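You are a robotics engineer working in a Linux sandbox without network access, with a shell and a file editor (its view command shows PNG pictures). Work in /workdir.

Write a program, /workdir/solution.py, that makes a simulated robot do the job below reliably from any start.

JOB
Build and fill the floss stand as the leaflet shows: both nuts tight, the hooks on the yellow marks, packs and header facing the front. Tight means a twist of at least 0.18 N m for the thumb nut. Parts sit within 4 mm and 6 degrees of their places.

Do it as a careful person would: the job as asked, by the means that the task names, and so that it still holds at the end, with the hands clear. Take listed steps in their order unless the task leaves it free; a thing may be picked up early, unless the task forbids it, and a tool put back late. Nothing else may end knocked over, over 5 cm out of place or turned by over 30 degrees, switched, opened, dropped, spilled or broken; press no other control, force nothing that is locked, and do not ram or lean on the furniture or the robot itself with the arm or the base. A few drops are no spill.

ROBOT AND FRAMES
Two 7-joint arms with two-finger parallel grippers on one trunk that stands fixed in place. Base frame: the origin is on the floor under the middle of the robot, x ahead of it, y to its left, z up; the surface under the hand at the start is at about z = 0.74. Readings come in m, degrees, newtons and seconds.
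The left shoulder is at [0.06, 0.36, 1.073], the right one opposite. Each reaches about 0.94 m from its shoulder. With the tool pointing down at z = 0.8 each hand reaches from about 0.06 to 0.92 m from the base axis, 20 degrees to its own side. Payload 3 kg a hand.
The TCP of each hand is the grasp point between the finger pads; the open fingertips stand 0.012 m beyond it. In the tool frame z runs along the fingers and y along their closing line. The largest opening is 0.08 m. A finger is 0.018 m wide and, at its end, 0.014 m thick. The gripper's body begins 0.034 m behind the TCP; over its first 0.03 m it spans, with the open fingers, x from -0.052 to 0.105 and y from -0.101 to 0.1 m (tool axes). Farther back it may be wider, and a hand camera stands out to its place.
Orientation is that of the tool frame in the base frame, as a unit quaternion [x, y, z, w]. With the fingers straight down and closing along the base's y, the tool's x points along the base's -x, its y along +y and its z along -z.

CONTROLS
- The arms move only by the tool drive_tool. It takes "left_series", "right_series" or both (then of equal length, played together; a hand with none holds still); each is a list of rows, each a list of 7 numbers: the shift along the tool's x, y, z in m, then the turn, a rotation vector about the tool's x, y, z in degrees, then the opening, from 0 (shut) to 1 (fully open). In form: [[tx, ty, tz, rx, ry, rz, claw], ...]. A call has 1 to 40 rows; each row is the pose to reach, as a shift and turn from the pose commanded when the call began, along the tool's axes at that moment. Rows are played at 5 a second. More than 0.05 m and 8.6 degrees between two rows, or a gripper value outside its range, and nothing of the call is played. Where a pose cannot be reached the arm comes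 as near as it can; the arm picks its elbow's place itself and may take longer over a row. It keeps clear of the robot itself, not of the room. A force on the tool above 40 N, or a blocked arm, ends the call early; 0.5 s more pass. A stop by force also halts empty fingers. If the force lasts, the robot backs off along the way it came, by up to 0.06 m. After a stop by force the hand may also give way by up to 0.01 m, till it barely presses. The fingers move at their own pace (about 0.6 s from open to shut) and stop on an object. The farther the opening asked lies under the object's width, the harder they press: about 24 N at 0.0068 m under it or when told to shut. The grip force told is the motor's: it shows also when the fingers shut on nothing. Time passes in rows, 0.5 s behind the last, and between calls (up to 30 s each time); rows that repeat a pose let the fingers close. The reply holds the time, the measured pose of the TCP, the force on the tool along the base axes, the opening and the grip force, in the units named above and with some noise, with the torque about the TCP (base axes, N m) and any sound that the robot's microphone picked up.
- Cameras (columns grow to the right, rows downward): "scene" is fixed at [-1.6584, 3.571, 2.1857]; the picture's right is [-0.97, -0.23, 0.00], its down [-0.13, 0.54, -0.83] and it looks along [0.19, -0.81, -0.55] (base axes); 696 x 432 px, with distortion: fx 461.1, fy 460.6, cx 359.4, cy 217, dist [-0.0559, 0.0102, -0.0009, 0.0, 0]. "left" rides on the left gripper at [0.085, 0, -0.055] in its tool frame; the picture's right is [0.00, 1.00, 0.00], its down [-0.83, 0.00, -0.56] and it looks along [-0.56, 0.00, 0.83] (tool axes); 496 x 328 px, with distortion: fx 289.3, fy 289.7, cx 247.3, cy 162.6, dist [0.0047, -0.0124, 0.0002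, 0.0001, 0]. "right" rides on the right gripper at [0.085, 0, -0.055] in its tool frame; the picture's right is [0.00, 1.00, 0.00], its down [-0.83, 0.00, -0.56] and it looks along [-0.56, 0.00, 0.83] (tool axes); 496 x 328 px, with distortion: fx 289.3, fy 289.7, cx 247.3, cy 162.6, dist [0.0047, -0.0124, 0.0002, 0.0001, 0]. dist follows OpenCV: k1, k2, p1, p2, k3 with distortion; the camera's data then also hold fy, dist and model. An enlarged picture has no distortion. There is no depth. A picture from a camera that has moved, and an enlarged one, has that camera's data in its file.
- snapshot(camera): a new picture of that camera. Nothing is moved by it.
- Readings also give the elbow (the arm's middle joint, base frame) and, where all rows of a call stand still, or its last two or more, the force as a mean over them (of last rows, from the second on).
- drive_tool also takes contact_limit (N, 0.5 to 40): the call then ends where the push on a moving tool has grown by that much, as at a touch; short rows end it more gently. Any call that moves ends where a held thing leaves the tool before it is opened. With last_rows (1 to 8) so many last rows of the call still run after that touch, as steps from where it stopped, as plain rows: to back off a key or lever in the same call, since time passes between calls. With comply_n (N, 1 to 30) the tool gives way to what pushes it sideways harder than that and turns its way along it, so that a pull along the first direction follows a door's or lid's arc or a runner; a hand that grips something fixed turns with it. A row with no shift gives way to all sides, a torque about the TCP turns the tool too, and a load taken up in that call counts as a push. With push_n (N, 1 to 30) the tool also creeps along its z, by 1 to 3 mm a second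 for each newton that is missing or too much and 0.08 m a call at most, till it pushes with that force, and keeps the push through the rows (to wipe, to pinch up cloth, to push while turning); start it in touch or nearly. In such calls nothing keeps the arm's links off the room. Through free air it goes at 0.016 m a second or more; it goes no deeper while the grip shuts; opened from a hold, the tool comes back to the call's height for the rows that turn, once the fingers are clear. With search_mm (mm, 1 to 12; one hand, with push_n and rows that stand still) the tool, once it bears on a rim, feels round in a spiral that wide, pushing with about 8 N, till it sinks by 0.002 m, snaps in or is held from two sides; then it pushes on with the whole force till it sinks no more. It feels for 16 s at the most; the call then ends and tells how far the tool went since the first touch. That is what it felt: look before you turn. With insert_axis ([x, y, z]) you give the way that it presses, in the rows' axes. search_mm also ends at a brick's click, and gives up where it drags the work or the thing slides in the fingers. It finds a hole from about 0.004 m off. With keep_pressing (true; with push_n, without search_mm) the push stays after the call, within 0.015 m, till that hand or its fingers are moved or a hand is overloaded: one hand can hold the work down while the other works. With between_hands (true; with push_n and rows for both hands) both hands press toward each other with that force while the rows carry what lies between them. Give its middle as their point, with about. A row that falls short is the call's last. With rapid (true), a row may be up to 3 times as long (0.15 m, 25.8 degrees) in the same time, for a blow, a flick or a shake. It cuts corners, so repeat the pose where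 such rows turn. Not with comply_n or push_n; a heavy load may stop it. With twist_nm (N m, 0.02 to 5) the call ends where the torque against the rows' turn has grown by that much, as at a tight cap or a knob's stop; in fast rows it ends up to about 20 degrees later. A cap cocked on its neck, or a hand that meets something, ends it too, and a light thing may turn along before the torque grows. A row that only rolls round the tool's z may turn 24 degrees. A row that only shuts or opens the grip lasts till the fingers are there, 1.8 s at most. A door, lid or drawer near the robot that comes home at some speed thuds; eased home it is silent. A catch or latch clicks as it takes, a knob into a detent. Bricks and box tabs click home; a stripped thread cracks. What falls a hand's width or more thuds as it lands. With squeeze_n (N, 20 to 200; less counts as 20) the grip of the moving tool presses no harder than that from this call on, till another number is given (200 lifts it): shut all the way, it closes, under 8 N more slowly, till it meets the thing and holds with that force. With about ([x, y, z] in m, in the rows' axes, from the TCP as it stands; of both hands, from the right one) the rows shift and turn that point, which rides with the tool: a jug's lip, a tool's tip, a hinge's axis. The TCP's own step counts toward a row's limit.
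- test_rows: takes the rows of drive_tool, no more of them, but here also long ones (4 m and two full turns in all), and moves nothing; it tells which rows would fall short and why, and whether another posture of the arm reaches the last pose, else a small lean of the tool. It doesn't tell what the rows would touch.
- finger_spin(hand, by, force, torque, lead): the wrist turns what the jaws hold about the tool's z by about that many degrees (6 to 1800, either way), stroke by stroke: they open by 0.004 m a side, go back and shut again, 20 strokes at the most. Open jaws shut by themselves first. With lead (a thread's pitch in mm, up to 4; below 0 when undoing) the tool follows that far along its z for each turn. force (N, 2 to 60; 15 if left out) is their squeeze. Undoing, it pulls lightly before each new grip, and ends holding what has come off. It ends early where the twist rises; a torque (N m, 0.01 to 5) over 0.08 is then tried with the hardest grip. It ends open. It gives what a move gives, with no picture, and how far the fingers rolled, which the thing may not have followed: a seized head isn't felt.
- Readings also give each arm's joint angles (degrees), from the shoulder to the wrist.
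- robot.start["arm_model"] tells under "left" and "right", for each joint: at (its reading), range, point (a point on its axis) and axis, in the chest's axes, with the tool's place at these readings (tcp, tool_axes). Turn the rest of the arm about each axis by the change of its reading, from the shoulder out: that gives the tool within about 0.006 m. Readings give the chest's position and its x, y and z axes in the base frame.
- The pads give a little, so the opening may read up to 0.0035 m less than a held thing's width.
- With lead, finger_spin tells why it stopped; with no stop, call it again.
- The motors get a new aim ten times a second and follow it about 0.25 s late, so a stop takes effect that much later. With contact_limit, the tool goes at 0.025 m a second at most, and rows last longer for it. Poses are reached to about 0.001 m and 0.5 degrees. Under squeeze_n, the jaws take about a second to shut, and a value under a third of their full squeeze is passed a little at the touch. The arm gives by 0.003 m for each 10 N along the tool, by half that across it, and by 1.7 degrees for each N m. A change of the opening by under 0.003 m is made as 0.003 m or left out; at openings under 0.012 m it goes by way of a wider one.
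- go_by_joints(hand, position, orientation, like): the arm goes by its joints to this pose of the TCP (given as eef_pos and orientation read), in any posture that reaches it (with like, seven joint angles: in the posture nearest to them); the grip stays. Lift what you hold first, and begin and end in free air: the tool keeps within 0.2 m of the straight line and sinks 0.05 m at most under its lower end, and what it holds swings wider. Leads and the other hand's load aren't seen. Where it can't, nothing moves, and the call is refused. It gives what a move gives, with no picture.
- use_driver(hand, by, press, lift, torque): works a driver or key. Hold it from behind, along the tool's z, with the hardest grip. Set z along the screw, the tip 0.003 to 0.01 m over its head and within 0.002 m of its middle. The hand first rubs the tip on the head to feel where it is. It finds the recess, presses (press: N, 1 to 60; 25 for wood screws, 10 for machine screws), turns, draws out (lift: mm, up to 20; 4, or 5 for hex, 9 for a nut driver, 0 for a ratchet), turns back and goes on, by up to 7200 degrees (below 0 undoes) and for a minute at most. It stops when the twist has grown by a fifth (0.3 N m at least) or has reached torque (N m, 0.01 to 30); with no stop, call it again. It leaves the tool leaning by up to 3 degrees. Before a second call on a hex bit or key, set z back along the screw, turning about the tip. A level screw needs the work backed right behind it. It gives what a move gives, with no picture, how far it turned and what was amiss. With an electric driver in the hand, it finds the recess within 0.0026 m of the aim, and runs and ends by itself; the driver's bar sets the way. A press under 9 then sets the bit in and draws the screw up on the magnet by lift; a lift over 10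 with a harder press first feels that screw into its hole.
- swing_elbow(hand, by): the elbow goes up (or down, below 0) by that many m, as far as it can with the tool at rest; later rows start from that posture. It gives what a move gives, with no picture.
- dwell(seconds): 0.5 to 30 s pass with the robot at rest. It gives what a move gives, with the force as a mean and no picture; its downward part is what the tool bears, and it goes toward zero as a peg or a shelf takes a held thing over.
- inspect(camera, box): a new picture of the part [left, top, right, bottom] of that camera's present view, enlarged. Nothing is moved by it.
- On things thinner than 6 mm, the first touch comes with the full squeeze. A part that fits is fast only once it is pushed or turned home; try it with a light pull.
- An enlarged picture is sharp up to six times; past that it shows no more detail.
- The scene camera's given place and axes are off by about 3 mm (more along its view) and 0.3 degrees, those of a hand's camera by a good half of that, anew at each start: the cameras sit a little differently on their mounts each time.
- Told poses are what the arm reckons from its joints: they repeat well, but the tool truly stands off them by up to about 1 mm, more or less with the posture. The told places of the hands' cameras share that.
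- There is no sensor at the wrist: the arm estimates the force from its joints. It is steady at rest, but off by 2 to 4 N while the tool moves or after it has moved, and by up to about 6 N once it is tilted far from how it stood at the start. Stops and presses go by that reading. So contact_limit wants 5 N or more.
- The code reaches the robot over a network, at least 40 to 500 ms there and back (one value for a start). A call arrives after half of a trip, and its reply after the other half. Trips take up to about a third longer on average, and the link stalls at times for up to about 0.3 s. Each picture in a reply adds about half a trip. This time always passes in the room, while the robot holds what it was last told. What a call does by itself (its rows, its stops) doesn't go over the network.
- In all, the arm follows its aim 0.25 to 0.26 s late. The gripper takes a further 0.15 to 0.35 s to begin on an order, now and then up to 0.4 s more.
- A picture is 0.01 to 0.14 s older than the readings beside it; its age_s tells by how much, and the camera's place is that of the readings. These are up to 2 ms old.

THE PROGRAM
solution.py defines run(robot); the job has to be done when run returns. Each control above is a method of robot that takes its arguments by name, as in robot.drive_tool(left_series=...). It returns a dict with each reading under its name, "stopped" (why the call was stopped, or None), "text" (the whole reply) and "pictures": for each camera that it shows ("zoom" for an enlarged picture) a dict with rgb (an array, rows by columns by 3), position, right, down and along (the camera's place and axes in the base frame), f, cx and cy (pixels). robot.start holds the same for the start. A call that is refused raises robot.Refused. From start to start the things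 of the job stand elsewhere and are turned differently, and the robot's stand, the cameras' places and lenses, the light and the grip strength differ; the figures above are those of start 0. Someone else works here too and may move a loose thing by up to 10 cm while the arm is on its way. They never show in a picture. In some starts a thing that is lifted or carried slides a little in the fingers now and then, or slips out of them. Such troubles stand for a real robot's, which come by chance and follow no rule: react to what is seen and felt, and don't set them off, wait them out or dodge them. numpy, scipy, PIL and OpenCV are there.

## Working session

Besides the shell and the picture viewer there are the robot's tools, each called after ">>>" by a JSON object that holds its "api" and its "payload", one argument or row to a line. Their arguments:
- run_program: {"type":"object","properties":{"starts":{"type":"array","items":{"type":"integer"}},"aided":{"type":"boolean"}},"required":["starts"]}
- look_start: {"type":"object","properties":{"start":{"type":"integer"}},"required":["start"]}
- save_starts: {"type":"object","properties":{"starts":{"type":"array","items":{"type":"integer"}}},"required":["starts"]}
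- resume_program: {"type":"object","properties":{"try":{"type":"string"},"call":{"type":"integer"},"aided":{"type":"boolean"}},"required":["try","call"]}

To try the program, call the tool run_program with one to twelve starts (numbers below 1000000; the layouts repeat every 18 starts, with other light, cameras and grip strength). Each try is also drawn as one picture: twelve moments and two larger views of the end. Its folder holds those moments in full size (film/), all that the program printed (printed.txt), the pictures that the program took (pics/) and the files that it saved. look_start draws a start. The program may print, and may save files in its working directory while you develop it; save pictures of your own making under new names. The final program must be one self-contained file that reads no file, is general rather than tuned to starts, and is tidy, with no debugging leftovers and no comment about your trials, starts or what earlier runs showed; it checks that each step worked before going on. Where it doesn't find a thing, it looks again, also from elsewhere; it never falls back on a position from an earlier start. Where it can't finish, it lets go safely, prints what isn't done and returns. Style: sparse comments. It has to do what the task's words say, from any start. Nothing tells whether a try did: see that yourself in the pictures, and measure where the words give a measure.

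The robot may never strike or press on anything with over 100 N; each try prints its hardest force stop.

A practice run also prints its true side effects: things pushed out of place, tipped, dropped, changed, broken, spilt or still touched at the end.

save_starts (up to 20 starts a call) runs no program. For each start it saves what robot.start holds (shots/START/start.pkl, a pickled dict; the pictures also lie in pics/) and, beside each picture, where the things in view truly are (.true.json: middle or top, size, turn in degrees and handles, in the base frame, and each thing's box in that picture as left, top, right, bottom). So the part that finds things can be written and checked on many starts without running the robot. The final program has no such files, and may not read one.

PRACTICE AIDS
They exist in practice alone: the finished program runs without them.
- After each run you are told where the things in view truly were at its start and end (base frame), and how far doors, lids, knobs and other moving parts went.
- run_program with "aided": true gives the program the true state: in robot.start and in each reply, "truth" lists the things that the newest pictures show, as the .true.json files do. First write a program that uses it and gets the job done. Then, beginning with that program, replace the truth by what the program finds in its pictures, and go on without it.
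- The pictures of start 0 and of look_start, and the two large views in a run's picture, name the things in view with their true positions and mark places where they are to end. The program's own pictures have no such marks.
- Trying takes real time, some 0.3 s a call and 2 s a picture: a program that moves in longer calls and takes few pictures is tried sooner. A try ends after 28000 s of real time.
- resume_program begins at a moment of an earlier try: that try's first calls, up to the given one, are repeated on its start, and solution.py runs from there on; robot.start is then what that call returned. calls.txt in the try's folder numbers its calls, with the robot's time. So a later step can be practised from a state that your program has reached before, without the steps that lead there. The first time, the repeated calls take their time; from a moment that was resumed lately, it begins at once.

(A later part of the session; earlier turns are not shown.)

```bash
cd /workdir && cat old/job.py && cat dev.py && cat mock.py mock_patch.py mockall.sh build.sh
```

```text
YAWS = np.arange(-48, 49, 4)
FLAT = (4, 4, 0, 0, 0, 3)
NUT_TORQUE = 0.25
HANGING = shift(z=104) @ turn("y", -6.8) @ shift(z=-104)


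class Job:
    def __init__(self, robot):
        self.robot, self.things = robot, []
        self.left, self.right = Hand(robot, "left", self.things), Hand(robot, "right", self.things)
        self.left.other, self.right.other = self.right, self.left

    def add(self, name, shape, T):
        self.things.append(Thing(name, shape, T))
        return self.things[-1]

    def around(self, *things):
        return [(t.shape, t.T) for t in self.things if t not in things]

    def find(self, name, shape, view, xs, ys, yaws, count=1):
        found = [fit(shape, T, [view], FLAT)[0] for score, T in search(shape, view, TABLE_Z, xs, ys, yaws, count)]
        return [self.add(name, shape, T) for T in found]

    def fill(self, holder, name, shape, seats):
        holder.contents = [self.add(name, shape, holder.T @ seat) for seat in seats]
        return list(holder.contents)

    def survey(self):
        left, right = self.left, self.right
        for hand in (left, right):
            hand.open(80)
            hand.travel(pose((0.555, 0.28 * hand.sign, 1.135)) @ aim())
            hand.calibrate()
        view = left.photo()
        self.block, = self.find("post block", POST_BLOCK, view, (.7, 1.02), (0, .42), YAWS)
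        self.rail, = self.find("hook holder", HOOK_HOLDER, view, (.52, .85), (.15, .47), YAWS)
        self.nuts = self.find("nut", NUT, view, (.55, 1.05), (.1, .56), [0], 2)
        view = right.photo()
        self.rack, = self.find("pack holder", PACK_HOLDER, view, (.52, .86), (-.47, -.17), YAWS)
        self.slot, = self.find("header holder", Shape().add(HEADER_HOLDER, np.eye(4)).add(HEADER, HEADER_SEAT), view, (.66, 1.02), (-.47, -.07), YAWS)
        self.slot.shape = HEADER_HOLDER
        self.posts = self.fill(self.block, "post", POST, POST_SEATS)
        self.hooks = self.fill(self.rail, "hook", HOOK, HOOK_SEATS)
        self.packs = self.fill(self.rack, "pack", PACKS["green"], PACK_SEATS)
        self.header, = self.fill(self.slot, "header", HEADER, [HEADER_SEAT])
        self.park(left)
        right.travel(pose((0.52, -0.03, 1.12)) @ aim(0, -5))
        view = right.photo()
        self.base, = self.find("base", BASE, view, (.66, .87), (-.1, .1), YAWS / 2)
        self.bar, = self.find("bar", BAR, view, (.5, .72), (-.22, .2), YAWS / 2)

    def park(self, hand):
        hand.travel(pose((0.68, 0.46 * hand.sign, 1.1)) @ aim())
        hand.straighten()

    def refine(self, thing, views, sigma, least=0.5, **options):
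        T, quality = fit(thing.shape, thing.T, views, sigma, others=self.around(thing), **options)
        if quality < least:
            raise Trouble(f"the {thing.name} is not where it was expected")
        thing.move(T)

    def locate(self, hand, thing, height, width, yaw=0, pitch=10):
        self.park(hand.other)
        hand.face(thing.at(z=height), heading(thing.T) + yaw, pitch, 0.28)
        view = hand.photo(thing.at(z=height), width)
        self.refine(thing, [view], FLAT)
        return view

    def take(self, hand, part, grasp, point, field, sigma, thickness, lift, lean=np.eye(4)):
        """Closes in on the part under the hand's own camera, grips it and draws it out along its z."""
        hand.travel(part.T @ lean @ grasp @ shift(z=-50))
        self.refine(part, [hand.photo(part.at(*point), field)], sigma, 0.4)
        goal = part.T @ lean @ grasp
        hand.go(goal @ shift(z=-32))
        if hand.feel(goal, step=0.005, force=10):
            raise Trouble(f"the fingers met something at the {part.name}")
        hand.settle(goal)
        hand.open(0)
        if not -2.5 < hand.width - thickness < 1.5:
            raise Trouble(f"the {part.name} was not gripped")
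        for thing in self.things:
            thing.contents = [t for t in thing.contents if t is not part]
        hand.held, hand.grip = part, inv(hand.T) @ part.T @ lean
        hand.go(pose((part.T @ lean)[:3, 2] * lift * MM) @ hand.aimed, step=0.008)

    def observe(self, hand, spots, vantages, field):
        """Measures the held part against its targets with the other hand's camera."""
        eye, part, views = hand.other, hand.held, []
        for vantage in vantages:
            eye.face(np.mean([point for _, point in spots], axis=0), *vantage)
            for target, point in spots:
                view = eye.photo(point, field)
                T, quality = fit(target.shape, target.T, [view], (3, 3, 3, .1, .1, .1), pose(point), self.around(target))
                if quality < 0.5:
                    raise Trouble(f"the {target.name} is not where it was expected")
                view.T = target.T @ inv(T) @ view.T
                views.append(view)
        self.refine(part, views, (3, 2, 3, .3, 2.5, .3), 0.35, frame=hand.T)
        hand.grip = inv(hand.T) @ part.T

    def present(self, hand, hover, spots, vantages, field):
        """Carries the held part to hover and lines it up there."""
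        hand.travel(hover @ inv(hand.grip))
        for _ in range(3):
            self.observe(hand, spots, vantages, field)
            miss = apart(hand.held.T, hover)
            hand.settle(hover @ inv(hand.grip))
            if (miss < (6, 2)).all():
                return
            vantages = vantages[::-1]
        raise Trouble(f"the {hand.held.name} does not hold still")

    def lower(self, hand, goal, force=10, slack=4.0):
        hand.feel(raised(goal, -4) @ inv(hand.grip), force=force)
        log("seated", six(inv(goal) @ hand.held.T))
        if hand.held.T[2, 3] > goal[2, 3] + slack * MM:
            raise Trouble(f"the {hand.held.name} did not go home")

    def release(self, hand, opening, goal, back=50):
        part, hand.held = hand.held, None
        hand.aimed = hand.T
        hand.open(opening)
        hand.go(hand.aimed @ shift(z=-back), step=0.012)
        part.T = goal

    def confirm(self, eye, part, goal, point, field, sigma):
        T, quality = fit(part.shape, goal, [eye.photo(apply(goal, np.array(point) * MM), field)], sigma, others=self.around(part))
        log("confirm", six(inv(goal) @ T))
        self.park(eye)

    def set_post(self, post, y):
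        hand = self.left
        hand.open(45)
        view = self.locate(hand, self.block, 70, 330, pitch=15)
        self.refine(post, [view], (1, 1, .5, .7, .7, 2))
        self.take(hand, post, shift(z=127) @ aim(0, 40), (0, 0, 120), 200, (1.5, 2, .5, .5, .5, 1), 15, 45)
        goal = self.base.T @ shift(0, y, 8) @ turn("z", -90)
        self.present(hand, raised(goal, 52), [(self.base, self.base.at(0, y, 58))], [(85, 20, .36), (15, 20, .38)], 140)
        self.lower(hand, goal)
        self.release(hand, 40, goal)
        self.confirm(hand.other, post, goal, (0, 0, 90), 300, (2, 2, 3, 1, 1, 1))

    def set_bar(self):
        hand, bar = self.right, self.bar
        hand.open(45)
        self.locate(hand, bar, 10, 330, 90, -10)
        self.take(hand, bar, shift(z=18) @ aim(90, 8), (0, 20, 10), 200, (2, 2, 0, 0, 0, 1), 16, 45)
        goal = self.base.T @ shift(z=148)
        self.present(hand, raised(goal, 41), [(post, post.at(z=172)) for post in self.posts], [(-60, 38, .38), (-15, 38, .38)], 140)
        self.lower(hand, goal)
        self.release(hand, 40, goal)
        self.confirm(hand.other, bar, goal, (0, 0, 10), 330, (2, 2, 3, 1, 1, 1))

    def take_nut(self, hand, nut, tilts):
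        hand.open(50)
        self.park(hand.other)
        ahead = hand.bearing(nut.at())
        hand.face(nut.at(), ahead, 10, 0.25)
        self.refine(nut, [hand.photo(nut.at(z=8), 160)], (5, 5, 0, 0, 0, 10))
        grasps = [pose(nut.at(z=17.5)) @ turn("z", ahead + swing) @ turn("y", -tilt) @ aim(yaw * hand.sign) @ shift(z=-tilt / 7)
                  for tilt in tilts for swing in ((0, -8, 8, -16, 16) if tilt else range(0, -180, -20)) for yaw in (0, -180)]
        grasp = inv(nut.T) @ hand.choose(grasps, 15, nut)
        self.take(hand, nut, grasp, (0, 0, 8), 80, (2, 2, 0, 0, 0, 1), 27.3, 30)

    def ferry(self, nut, taker):
        hand = self.left
        self.take_nut(hand, nut, (0, 12, 20, *range(26, 44, 2)))
        spots = np.array([pose((x, y, TABLE_Z)) for x in np.arange(0.58, 0.86, 0.02) for y in np.arange(-0.44, 0.45, 0.02)])
        spots = spots[clearance(NUT, spots, self.around(nut)) > 45 * MM]
        spots = sorted((T for T in spots if taker.stretch(raised(T, 17) @ aim()) < REACH - 0.02), key=lambda T: apart(T, pose((0.6, 0.06 * taker.sign, TABLE_Z)))[0])
        yaw = heading(nut.T) - hand.bearing(nut.at())
        T = hand.choose([T @ turn("z", yaw + hand.bearing(T[:3, 3])) @ inv(hand.grip) for T in spots[:60]], 20)
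        hand.travel(raised(T, 15))
        hand.feel(raised(T, -1.5), force=6)
        self.release(hand, 50, T @ hand.grip)

    def set_nut(self, hand, nut, post):
        if hand.stretch(pose(nut.at(z=17)) @ aim()) > REACH - 0.008:
            self.ferry(nut, hand)
        self.take_nut(hand, nut, (0,))
        goal = pose(post.at(z=160)) @ turn("z", heading(nut.T) - hand.angles(hand.T)[0] - 30 * hand.sign)
        self.present(hand, raised(goal, 21), [(post, post.at(z=172))], [(85 * hand.sign, 38, .34), (25 * hand.sign, 38, .38)], 100)
        log("grip", six(hand.grip))
        hand.feel(raised(goal, 2) @ inv(hand.grip), force=5, step=0.002)
        log("on stud", six(inv(goal) @ nut.T))
        hand.held = None
        for _ in range(6):
            stopped = hand.read(self.robot.finger_spin(hand=hand.side, by=1800, force=15, torque=NUT_TORQUE, lead=1.0))
            if stopped:
                break
        hand.opening = hand.width
        hand.go(raised(hand.T, 40))
        nut.T, nut.shape = goal, SPUN_NUT
        self.confirm(hand.other, nut, goal, (0, 0, 8), 100, (2, 2, 3, 0, 0, 0))

    def set_hook(self, hook, y):
        hand = self.left
        hand.open(26)
        view = self.locate(hand, self.rail, 30, 280)
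        self.refine(hook, [view], (1, 3, .5, .5, 1, 1.5))
        grasp = inv(hook.T) @ hand.choose([hook.T @ shift(-9, 0, 19) @ aim(-90, pitch) for pitch in (18, 22, 15)], 8, hook, self.rail)
        self.take(hand, hook, grasp, (-30, 0, 0), 160, (2, 2, .3, .3, .7, 1), 3, 35)
        goal = self.bar.T @ shift(0, y, 20)
        self.present(hand, raised(goal, 32), [(self.bar, self.bar.at(-20, y, 35))], [(75, 30, .36), (15, 30, .38)], 170)
        self.lower(hand, goal, force=6)
        self.release(hand, 20, goal @ turn("y", -3), 40)
        self.confirm(hand.other, hook, hook.T, (-30, 0, 0), 170, (2, 2, 2, 1, 2, 1))

    def set_pack(self, colour, hook):
        hand = self.right
        hand.open(26)
        view = self.locate(hand, self.rack, 55, 330, pitch=25)
        spots = np.array([p for _, p in PACKS[colour].spots])
        pack = max(self.rack.contents, key=lambda p: view.lookup(view.colour_maps(), COLOURS.index(colour), apply(p.T, spots)).mean())
        pack.shape = PACKS[colour]
        self.refine(pack, [view], (1, 2, .5, .5, 1.5, 1.5))
        self.take(hand, pack, shift(0, -19, 113) @ aim(90, 15), (0, 0, 100), 160, (2, 1.5, .3, .3, 1, 1), 1, 30)

        def hung(x, z):
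            return hook.T @ shift(x, 0, z) @ pose(R=hook.T[:3, :3].T @ self.bar.T[:3, :3]) @ shift(z=-100) @ HANGING
        self.present(hand, hung(-100, WIRE_TIP[2]), [(hook, hook.at(-70, 0, -10))], [(-75, 30, .34), (-25, 38, .36)], 170)
        goal = hung(-44, WIRE_Z - 2)
        path = [hung(*WIRE_TIP[::2]), hung(*WIRE_BEND[::2]), hung(-44, WIRE_Z), goal]
        if hand.feel(*(T @ inv(hand.grip) for T in path), force=5):
            raise Trouble("the pack caught on the wire")
        self.release(hand, 14, goal, 25)
        self.confirm(hand.other, pack, goal, (0, 0, 60), 220, (3, 3, 2, 2, 3, 3))

    def set_header(self):
        hand, header = self.right, self.header
        hand.open(40)
        view = self.locate(hand, self.slot, 40, 300, pitch=20)
        self.refine(header, [view], (1, 2, .5, .3, 1.5, 1))
        ways = [(turn("y", -lean), shift(0, y, 76) @ aim(90, pitch))
                for lean in (0, 3, 5, 7, 9, 11, 13) for y in (0, -25, -50) for pitch in (15, 8, 25)]
        T = hand.choose([header.T @ lean @ grasp for lean, grasp in ways], 12, header)
        lean, grasp = min(ways, key=lambda way: apart(header.T @ way[0] @ way[1], T).sum())
        log("lean", six(lean), six(grasp))
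        self.take(hand, header, grasp, (0, 0, 70), 200, (2, 1.5, .3, .3, 1, 1), 2.5, 30, lean)
        goal = self.bar.T @ shift(z=23.5)
        self.present(hand, raised(goal, 26), [(self.bar, self.bar.at(0, 0, 45))], [(-70, 30, .36), (-20, 35, .38)], 220)
        self.lower(hand, goal, force=25)
        self.release(hand, 26, goal, 35)
        self.confirm(hand.other, header, goal, (0, 0, 40), 280, (2, 3, 2, 1, 2, 1))


def run(robot):
    job = Job(robot)
    job.survey()
    for post, y in zip(job.posts, (-125, 125)):
        job.set_post(post, y)
    job.set_bar()
    job.nuts.sort(key=lambda nut: -nut.at()[0])
    job.set_nut(job.left, job.nuts[0], job.posts[1])
    job.set_nut(job.right, job.nuts[1], job.posts[0])
    for hook, y in zip(job.hooks, (-75, 0, 75)):
        job.set_hook(hook, y)
    for colour, hook in zip(PACK_COLOURS, job.hooks[::-1]):
        job.set_pack(colour, hook)
    job.set_header()
    job.park(job.left)
    job.park(job.right)


# ---------------- development only ----------------
import pickle, time, sys, traceback
np.set_printoptions(precision=2, suppress=True, linewidth=220)
LOG = open("log.txt", "w")
def log(*a):
    print(*a, file=LOG, flush=True)
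def six(T):
    d = untwist(T); return np.r_[d[:3] / MM, np.degrees(d[3:])]
def swivel(side, r):
    S = np.array([.06, .36 if side == "left" else -.36, 1.073]); T = pose(r[side + "_eef_pos"], Rotation.from_quat(r[side + "_orientation"]).as_matrix())
    d = T[:3, 3] - .207 * T[:3, 2] - S; d = unit(d - .088 * unit(d - d @ T[:3, 2] * T[:3, 2])); e = np.array(r[side + "_elbow"]) - S
    up = unit(np.array([0, 0, 1.]) - d[2] * d); return np.degrees(np.arctan2(e @ np.cross(up, d), e @ up))
class Spy:
    def __init__(s, robot):
        s.r = robot; s.start = robot.start; s.Refused = robot.Refused; s.n = 0; s.truth = {}
        if "left" not in (s.start.get("pictures") or {}):
            s.start = dict(robot.dwell(seconds=0.5))
            s.start["pictures"] = {h: robot.snapshot(camera=h)["pictures"][h] for h in ("left", "right")}
    def __getattr__(s, name):
        f = getattr(s.r, name)
        def call(**kw):
            r = f(**kw); s.n += 1
            for t in r.get("truth", []) or []:
                s.truth[(t["name"], tuple(np.round(t["centre"], 1)))] = t
            if name in ("inspect", "snapshot"):
                return r
            side = kw.get("hand") or ("left" if "left_series" in kw else "right")
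            opts = {k: v for k, v in kw.items() if not k.endswith("_series")}
            rows = kw.get(side + "_series", [])
            if name == "test_rows":
                log(s.n, name, r["text"]); return r
            o = " ".join(f"{k[:4]}={v}" for k, v in opts.items() if k != "hand")
            stop = (r["stopped"] or "").replace("the force on the tool changed by as much as was asked; the commanded pose now lies on the row's line, as far along as the tool got", "touch").replace("stopped in ", "")
            log(f"#{s.n} {name[:2]} {side[0]}{len(rows)} {o} {' '.join(f'{v*1000:.1f}' for v in r[side+'_eef_pos'])} F={' '.join(f'{v:.0f}' for v in r[side+'_ft_force'])} w={r[side+'_width']*1000:.1f} j={' '.join(f'{v:.0f}' for v in r[side+'_joint angles'])} sw={swivel(side, r):.0f}", "STOP " + stop if stop else "")
            extra = [l for l in r["text"].split("\n") if l and not l.startswith(("time_s", "left_", "right_", "chest", "truth", "hardest", "stop")) and "joints allow" not in l]
            if extra: log("   NOTE", " | ".join(extra)[:300])
            return r
        return call
def draw(view, items):
    im = cv2.resize(view.rgb[:, :, ::-1], None, fx=2, fy=2, interpolation=cv2.INTER_CUBIC).copy()
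    for shape, T, others, col in items:
        P, _, _ = view.outline(shape, T, others, gap=3.0)
        for u in view.project(P):
            cv2.circle(im, tuple(np.rint((u + 0.5) * 2 - 0.5).astype(int)), 1, col, -1)
    return im[::-1, ::-1]
_fit = fit
FITS = [0]
def fit(shape, T, views, sigma, frame=None, others=(), wide=True):
    R, q = _fit(shape, T, views, sigma, frame, others, wide)
    FITS[0] += 1
    name = next((k for k, v in globals().items() if v is shape), None) or next((k for k, v in PACKS.items() if v is shape), "?")
    f = T if frame is None else frame
    c = lambda v: " ".join(f"{x:.1f}" for x in v)
    log(f"   fit{FITS[0]} {name} q={q:.2f} d={c(((R @ inv(T) @ f)[:3,3]-f[:3,3])*1000)} r={c(six(R @ inv(T))[3:])} at={c(R[:3,3]*1000)}")
    for k, v in enumerate(views):
        cv2.imwrite(f"fit{FITS[0]:03d}_{k}.jpg", draw(v, [(shape, R, others, (0, 0, 255))]))
    pickle.dump((name, shape.__dict__, T, [(dict(rgb=v.rgb, f=v.f, cx=v.centre[0], cy=v.centre[1]), v.T, [(s.__dict__, B) for s, B in v.blockers]) for v in views], sigma, frame, [(s.__dict__, B) for s, B in others], R), open(f"fit{FITS[0]:03d}.pkl", "wb"))
    return R, q
_run = run
def run(robot):
    t0 = time.process_time()
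    try:
        (globals().get("trial") or _run)(Spy(robot))
    except Exception:
        e = sys.exc_info(); m = f"CRASH {e[1]!r} " + " > ".join(f"{f.name}:{f.line[:60]}" for f in traceback.extract_tb(e[2])[1:][-5:]); log(m); print(m[:110])
    log("cpu", time.process_time() - t0)
"""kinematic dry run of the job on the 18 layouts: python3 mock.py [layouts]"""
import sys,glob,json,pickle,traceback,time
import numpy as np
src=''.join(open(f).read() for f in ('vis.py','parts.py','arm.py','job.py'))
def layout(k):
    T={}
    ts=[]
    for f in glob.glob(f'shots/{k}/pics/*.true.json'):
        d=json.load(open(f)); ts+=d if isinstance(d,list) else d.get('things',d)
    for f in glob.glob(f'runs/00[78]_start{k+18}/data.pkl'):
        d=pickle.load(open(f,'rb')); ts+=d['start']
    for t in ts:
        l=T.setdefault(t['name'],[])
        if all(np.linalg.norm(np.subtract(t['centre'],u['centre']))>0.01 for u in l): l.append(t)
    return T
def elbow(h,T):
    S=np.array([.06,.36 if h=='left' else -.36,1.073]);d=T[:3,3]-.207*T[:3,2]-S;p=d-d@T[:3,2]*T[:3,2];d=d-.088*p/np.linalg.norm(p)
    L=min(np.linalg.norm(d),.7185);u=d/np.linalg.norm(d);a=(.3266**2-.3928**2+L*L)/2/L;up=np.array([0,0,1])-u[2]*u
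    return S+a*u+np.sqrt(.3266**2-a*a)*up/np.linalg.norm(up)
def dry(k,verbose):
    G={'log':(lambda *a:None),'six':(lambda T:0),'draw':lambda *a:np.zeros((2,2,3),np.uint8)};exec(src,G);g=type('g',(),G)
    pose,turn,shift,inv=(G[n] for n in('pose','turn','shift','inv'))
    L=layout(k)
    def P(n,off=0,i=0):
        t=L[n][i];return pose((*t['centre'][:2],.74))@turn('z',t['yaw']+90)@shift(off)
    if 'post block' not in L:
        c=np.mean([t['centre'] for t in L['stand post']],0);L['post block']=[dict(centre=c,yaw=L['stand post'][0]['yaw'])]
    L.setdefault('stand base',[dict(centre=[.725,0,.76],yaw=-90)])
    L.setdefault('header holder',L['header card'])
    known={id(G['POST_BLOCK']):[P('post block')],id(G['HOOK_HOLDER']):[P('hook holder',12)],id(G['NUT']):[P('thumb nut',0,i) for i in(0,1)],
      id(G['PACK_HOLDER']):[P('pack holder')],id(G['BASE']):[P('stand base',40)],id(G['BAR']):[P('cross bar')]}
    G['search']=lambda shape,view,h,xs,ys,yaws,count=1:[(.9,T) for T in known.get(id(shape),[P('header holder')])][:count]
    G['fit']=lambda shape,T,*a,**k:(T,1.0)
    Rot=G['Rotation'];G['cv2'].imwrite=lambda *a:0
    class R:
        Refused=RuntimeError;calls=0;pics=0
        def __init__(s):
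            st=pickle.load(open(f'shots/{k}/start.pkl','rb'))
            s.T={h:pose(st[h+'_eef_pos'],Rot.from_quat(st[h+'_orientation']).as_matrix()) for h in('left','right')};s.w=dict(left=.08,right=.08)
            s.start=s.reply();s.start['pictures']={h:s.pic(h) for h in s.T}
        def reply(s,**kw):
            r=dict(stopped=None,text='');s.calls+=1
            for h,T in s.T.items():
                r.update({h+'_eef_pos':T[:3,3],h+'_orientation':Rot.from_matrix(T[:3,:3]).as_quat(),h+'_elbow':elbow(h,T),h+'_width':s.w[h],h+'_ft_force':[0,0,0],h+'_ft_torque':[0,0,0],h+'_joint angles':[0]*7})
            return {**r,**kw}
        def pic(s,h):
            C=s.T[h]@G['MOUNT'];s.pics+=1
            return dict(rgb=np.full((324,496,3),100,np.uint8),position=C[:3,3],right=C[:3,0],down=C[:3,1],along=C[:3,2],f=289,cx=247,cy=162)
        def inspect(s,camera,box): return dict(pictures=dict(zoom=s.pic(camera)))
        def drive_tool(s,left_series=None,right_series=None,**kw):
            h='left' if left_series else 'right';rows=left_series or right_series;prev=np.eye(4)
            hand=getattr(J[0],h)
            for r in rows:
                D=G['twist'](np.r_[r[:3],np.radians(r[3:6])]);d,a=G['apart'](prev,D);prev=D
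                assert d<=50 and a<=8.6,(d,a)
                st=hand.stretch(s.T[h]@D)
                assert st<0.7185,('stretch',h,st)
            s.T[h]=s.T[h]@D;s.w[h]=max(r[6]*.08,WIDTH[0])
            if verbose:print(h[0],len(rows),(s.T[h][:3,3]*1000).round(),hand.angles(s.T[h]).round(),'st',round(st,3),kw or '')
            return s.reply()
        def __getattr__(s,n): return lambda **kw:s.reply()
    J=[];WIDTH=[0.002]
    init=G['Job'].__init__
    def hook(self,robot): J.append(self);init(self,robot)
    G['Job'].__init__=hook
    r=R();t0=time.time()
    if 'mock_patch' in globals(): mock_patch(G,r,WIDTH)
    try: G['run'](r);print(k,'ok',r.calls,r.pics,round(time.time()-t0))
    except Exception as e:
        tb=traceback.extract_tb(e.__traceback__);print(k,repr(e),[f'{f.name}:{src.splitlines()[f.lineno-1].strip()[:70]}' for f in tb if f.filename=='<string>'][1:][-4:-1])
try: exec(open('mock_patch.py').read())
except FileNotFoundError: pass
ks=[int(a) for a in sys.argv[1:]]
for k in ks or range(18): dry(k,len(ks)==1);sys.stdout.flush()
def mock_patch(G,r,WIDTH):
    take=G['Job'].take
    def t(self,hand,part,grasp,point,field,sigma,thickness,*a,**k):
        WIDTH[0]=thickness/1000;return take(self,hand,part,grasp,point,field,sigma,thickness,*a,**k)
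    G['Job'].take=t
    n=[0]
    def lookup(self,maps,layers,P):
        n[0]+=1;return np.array([[0,1,0, 1,0, 1][(n[0]-1)%6]])
    G['View'].lookup=lookup
    H=G['Hand'];route,choose=H.route,H.choose
    import os
    def who(h,T):
        sh=G['hand_shape'](h.width)
        if h.held: sh.add(h.held.shape,h.grip)
        ar=[(t.name,t.shape,t.T) for t in h.things if t is not h.held]+[('otherhand',*h.other.body()),('otherarm',G['FOREARM'],h.other.forearm(h.other.T))]
        o=[(round(G['clearance'](s,[P],[(a,b)])[0]*1000),w,n) for n,a,b in ar for w,s,P in(('hand',sh,T),('arm',G['FOREARM'],h.forearm(T)))]
        return (T[:3,3]*1000).round(),h.angles(T).round(),round(h.stretch(T),4),sorted(o)[:3]
    def r2(h,goal,step):
        try: return route(h,goal,step)
        except G['Trouble']: print('  from',*who(h,h.T));print('  to',*who(h,goal));print('  other',(h.other.T[:3,3]*1000).round());raise
    def c2(h,poses,*a):
        try:
            T=choose(h,poses,*a)
            if h.room([T],h.width,*a[1:])[0]<0.006: print('  tight',h.room([T],h.width,*a[1:]).round(4),*who(h,T))
            return T
        except G['Trouble']:
            for T in sorted(poses,key=h.stretch)[:8]: print('  ',*who(h,T),h.reaches(T),G['apply'](T,G['hand_shape'](h.width).dots)[:,2].min().round(4))
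            raise
    H.route,H.choose=r2,c2
#!/bin/bash
cd /workdir; export OMP_NUM_THREADS=1 OPENBLAS_NUM_THREADS=1
python3 mock.py 0 2 4 6 8 10 12 14 16 > v/m1.txt 2>&1 &
python3 mock.py 1 3 5 7 9 11 13 15 17 > v/m2.txt 2>&1; wait
cat v/m1.txt v/m2.txt | cut -c1-230 | head -60
#!/bin/bash
# build.sh [dev [trial.py]]
cd /workdir
cat vis.py parts.py arm.py job.py > solution.py
if [ "$1" = dev ]; then cat dev.py $2 >> solution.py; fi
python3 -c "import ast;ast.parse(open('solution.py').read())" && wc -l solution.py
```

```bash
cd /workdir && cat m2.py && ls runs | tail -30 | tr '\n' ' ' && ls runs/016_start2 | tr '\n' ' ' | cut -c1-400 && ls runs/016_start2/pics | wc -l && grep -h -A1 " fi " runs/016_start2/log.txt | cut -c1-420
```

```text
import sys,cv2,numpy as np,os
# m2.py ncols scale files -> v/a.png
n=int(sys.argv[1]);sc=float(sys.argv[2]);ims=[]
for f in sys.argv[3:]:
    a=cv2.imread(f)
    if '/pics/' in f and 'scene' not in f: a=a[::-1,::-1].copy()
    a=cv2.resize(a,(int(496*sc),int(324*sc)),interpolation=cv2.INTER_AREA)
    cv2.putText(a,os.path.basename(f)[:-4],(4,14),0,0.5,(255,0,0),1);ims.append(a)
while len(ims)%n: ims.append(ims[0]*0)
cv2.imwrite('v/a.png',np.vstack([np.hstack(ims[i:i+n]) for i in range(0,len(ims),n)]))
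008_start21 008_start22 008_start23 008_start24 008_start25 008_start26 008_start27 008_start28 008_start29 008_start30 009_start1 010_start1 011_start1 012_start1 013_start1 014_start1 015_start1 015_start6 016_start1 016_start2 017_start2 018_start2 019_start2 020_start1 020_start3 020_start4 020_start5 020_start7 020_start8 021_start2 calls.txt film film.png fit001.pkl fit001_0.jpg fit001_1.jpg fit002.pkl fit002_0.jpg fit002_1.jpg fit003.pkl fit003_0.jpg fit004.pkl fit004_0.jpg fit005.pkl fit005_0.jpg fit006.pkl fit006_0.jpg fit007.pkl fit007_0.jpg fit008.pkl fit008_0.jpg fit009.pkl fit009_0.jpg fit010.pkl fit010_0.jpg fit011.pkl fit011_0.jpg fit012.pkl fit012_0.jpg fit013.pkl fit013_0.jpg fit014.pkl fit014_0.jpg fit015.pkl fit
150
#125 fi l0 by=1800 forc=15 torq=0.25 lead=1.0 764.9 124.3 929.4 F=-1 3 0 w=42.1 
   NOTE fingers rolled: 1100.0 | strokes: 7
#126 fi l0 by=1800 forc=15 torq=0.25 lead=1.0 766.1 123.7 928.8 F=-0 2 -1 w=42.1 
   NOTE fingers rolled: 900.0 | strokes: 6
#127 fi l0 by=1800 forc=15 torq=0.25 lead=1.0 765.5 124.3 929.4 F=-1 -0 -1 w=42.7 STOP the twist at the wrist rose to the torque asked for
   NOTE fingers rolled: 174.0 | strokes: 4
--
#171 fi r0 by=1800 forc=15 torq=0.25 lead=1.0 767.8 -124.1 929.6 F=0 -0 2 w=41.8 
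   NOTE fingers rolled: 1030.0 | strokes: 7
#172 fi r0 by=1800 forc=15 torq=0.25 lead=1.0 767.2 -124.0 927.8 F=0 0 2 w=41.8 
   NOTE fingers rolled: 890.0 | strokes: 6
#173 fi r0 by=1800 forc=15 torq=0.25 lead=1.0 765.3 -124.8 927.5 F=1 -0 4 w=41.8 STOP the twist at the wrist rose to the torque asked for
   NOTE fingers rolled: 235.0 | strokes: 4
```

```bash
cd /workdir && python3 m2.py 2 1.3 runs/016_start2/fit003_0.jpg runs/016_start2/fit006_0.jpg runs/016_start2/fit009_0.jpg runs/016_start2/fit011_0.jpg; grep "fit[0-9] \|fit1[0-2] " runs/016_start2/log.txt | cut -c1-100
```

```text
   fit1 ? q=0.98 d=0.6 0.3 -2.2 r=0.0 0.0 -0.1 at=0.6 0.4 -2.2
   fit2 ? q=0.97 d=-0.7 1.2 -0.4 r=0.2 -0.0 -0.1 at=-0.7 1.2 -0.5
   fit3 POST_BLOCK q=0.94 d=4.8 -1.6 0.0 r=-0.0 0.0 2.5 at=868.8 254.4 740.0
   fit4 HOOK_HOLDER q=0.88 d=-1.6 2.4 -0.0 r=-0.0 -0.0 1.0 at=698.4 296.4 740.0
   fit5 NUT q=0.75 d=1.3 0.9 0.0 r=0.0 0.0 0.0 at=843.3 400.9 740.0
   fit6 NUT q=0.65 d=1.6 -0.6 0.0 r=0.0 0.0 0.0 at=907.6 383.4 740.0
   fit7 PACK_HOLDER q=0.98 d=-1.1 -0.9 -0.0 r=0.0 0.0 1.9 at=618.9 -302.9 740.0
   fit8 ? q=1.00 d=0.9 -0.3 -0.0 r=0.0 -0.0 -2.1 at=828.9 -326.3 740.0
   fit9 BASE q=0.83 d=-0.9 2.3 -0.0 r=-0.0 0.0 -0.1 at=763.1 -1.7 740.0
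   fit10 BAR q=0.98 d=-0.2 -1.6 -0.0 r=0.0 -0.0 0.9 at=607.8 -1.6 740.0
   fit11 POST_BLOCK q=1.00 d=1.7 -0.2 -0.0 r=0.0 -0.0 0.2 at=870.5 254.2 740.0
   fit12 POST q=0.84 d=-0.1 0.2 -0.1 r=-0.3 -0.1 -0.0 at=885.3 224.9 745.9
```

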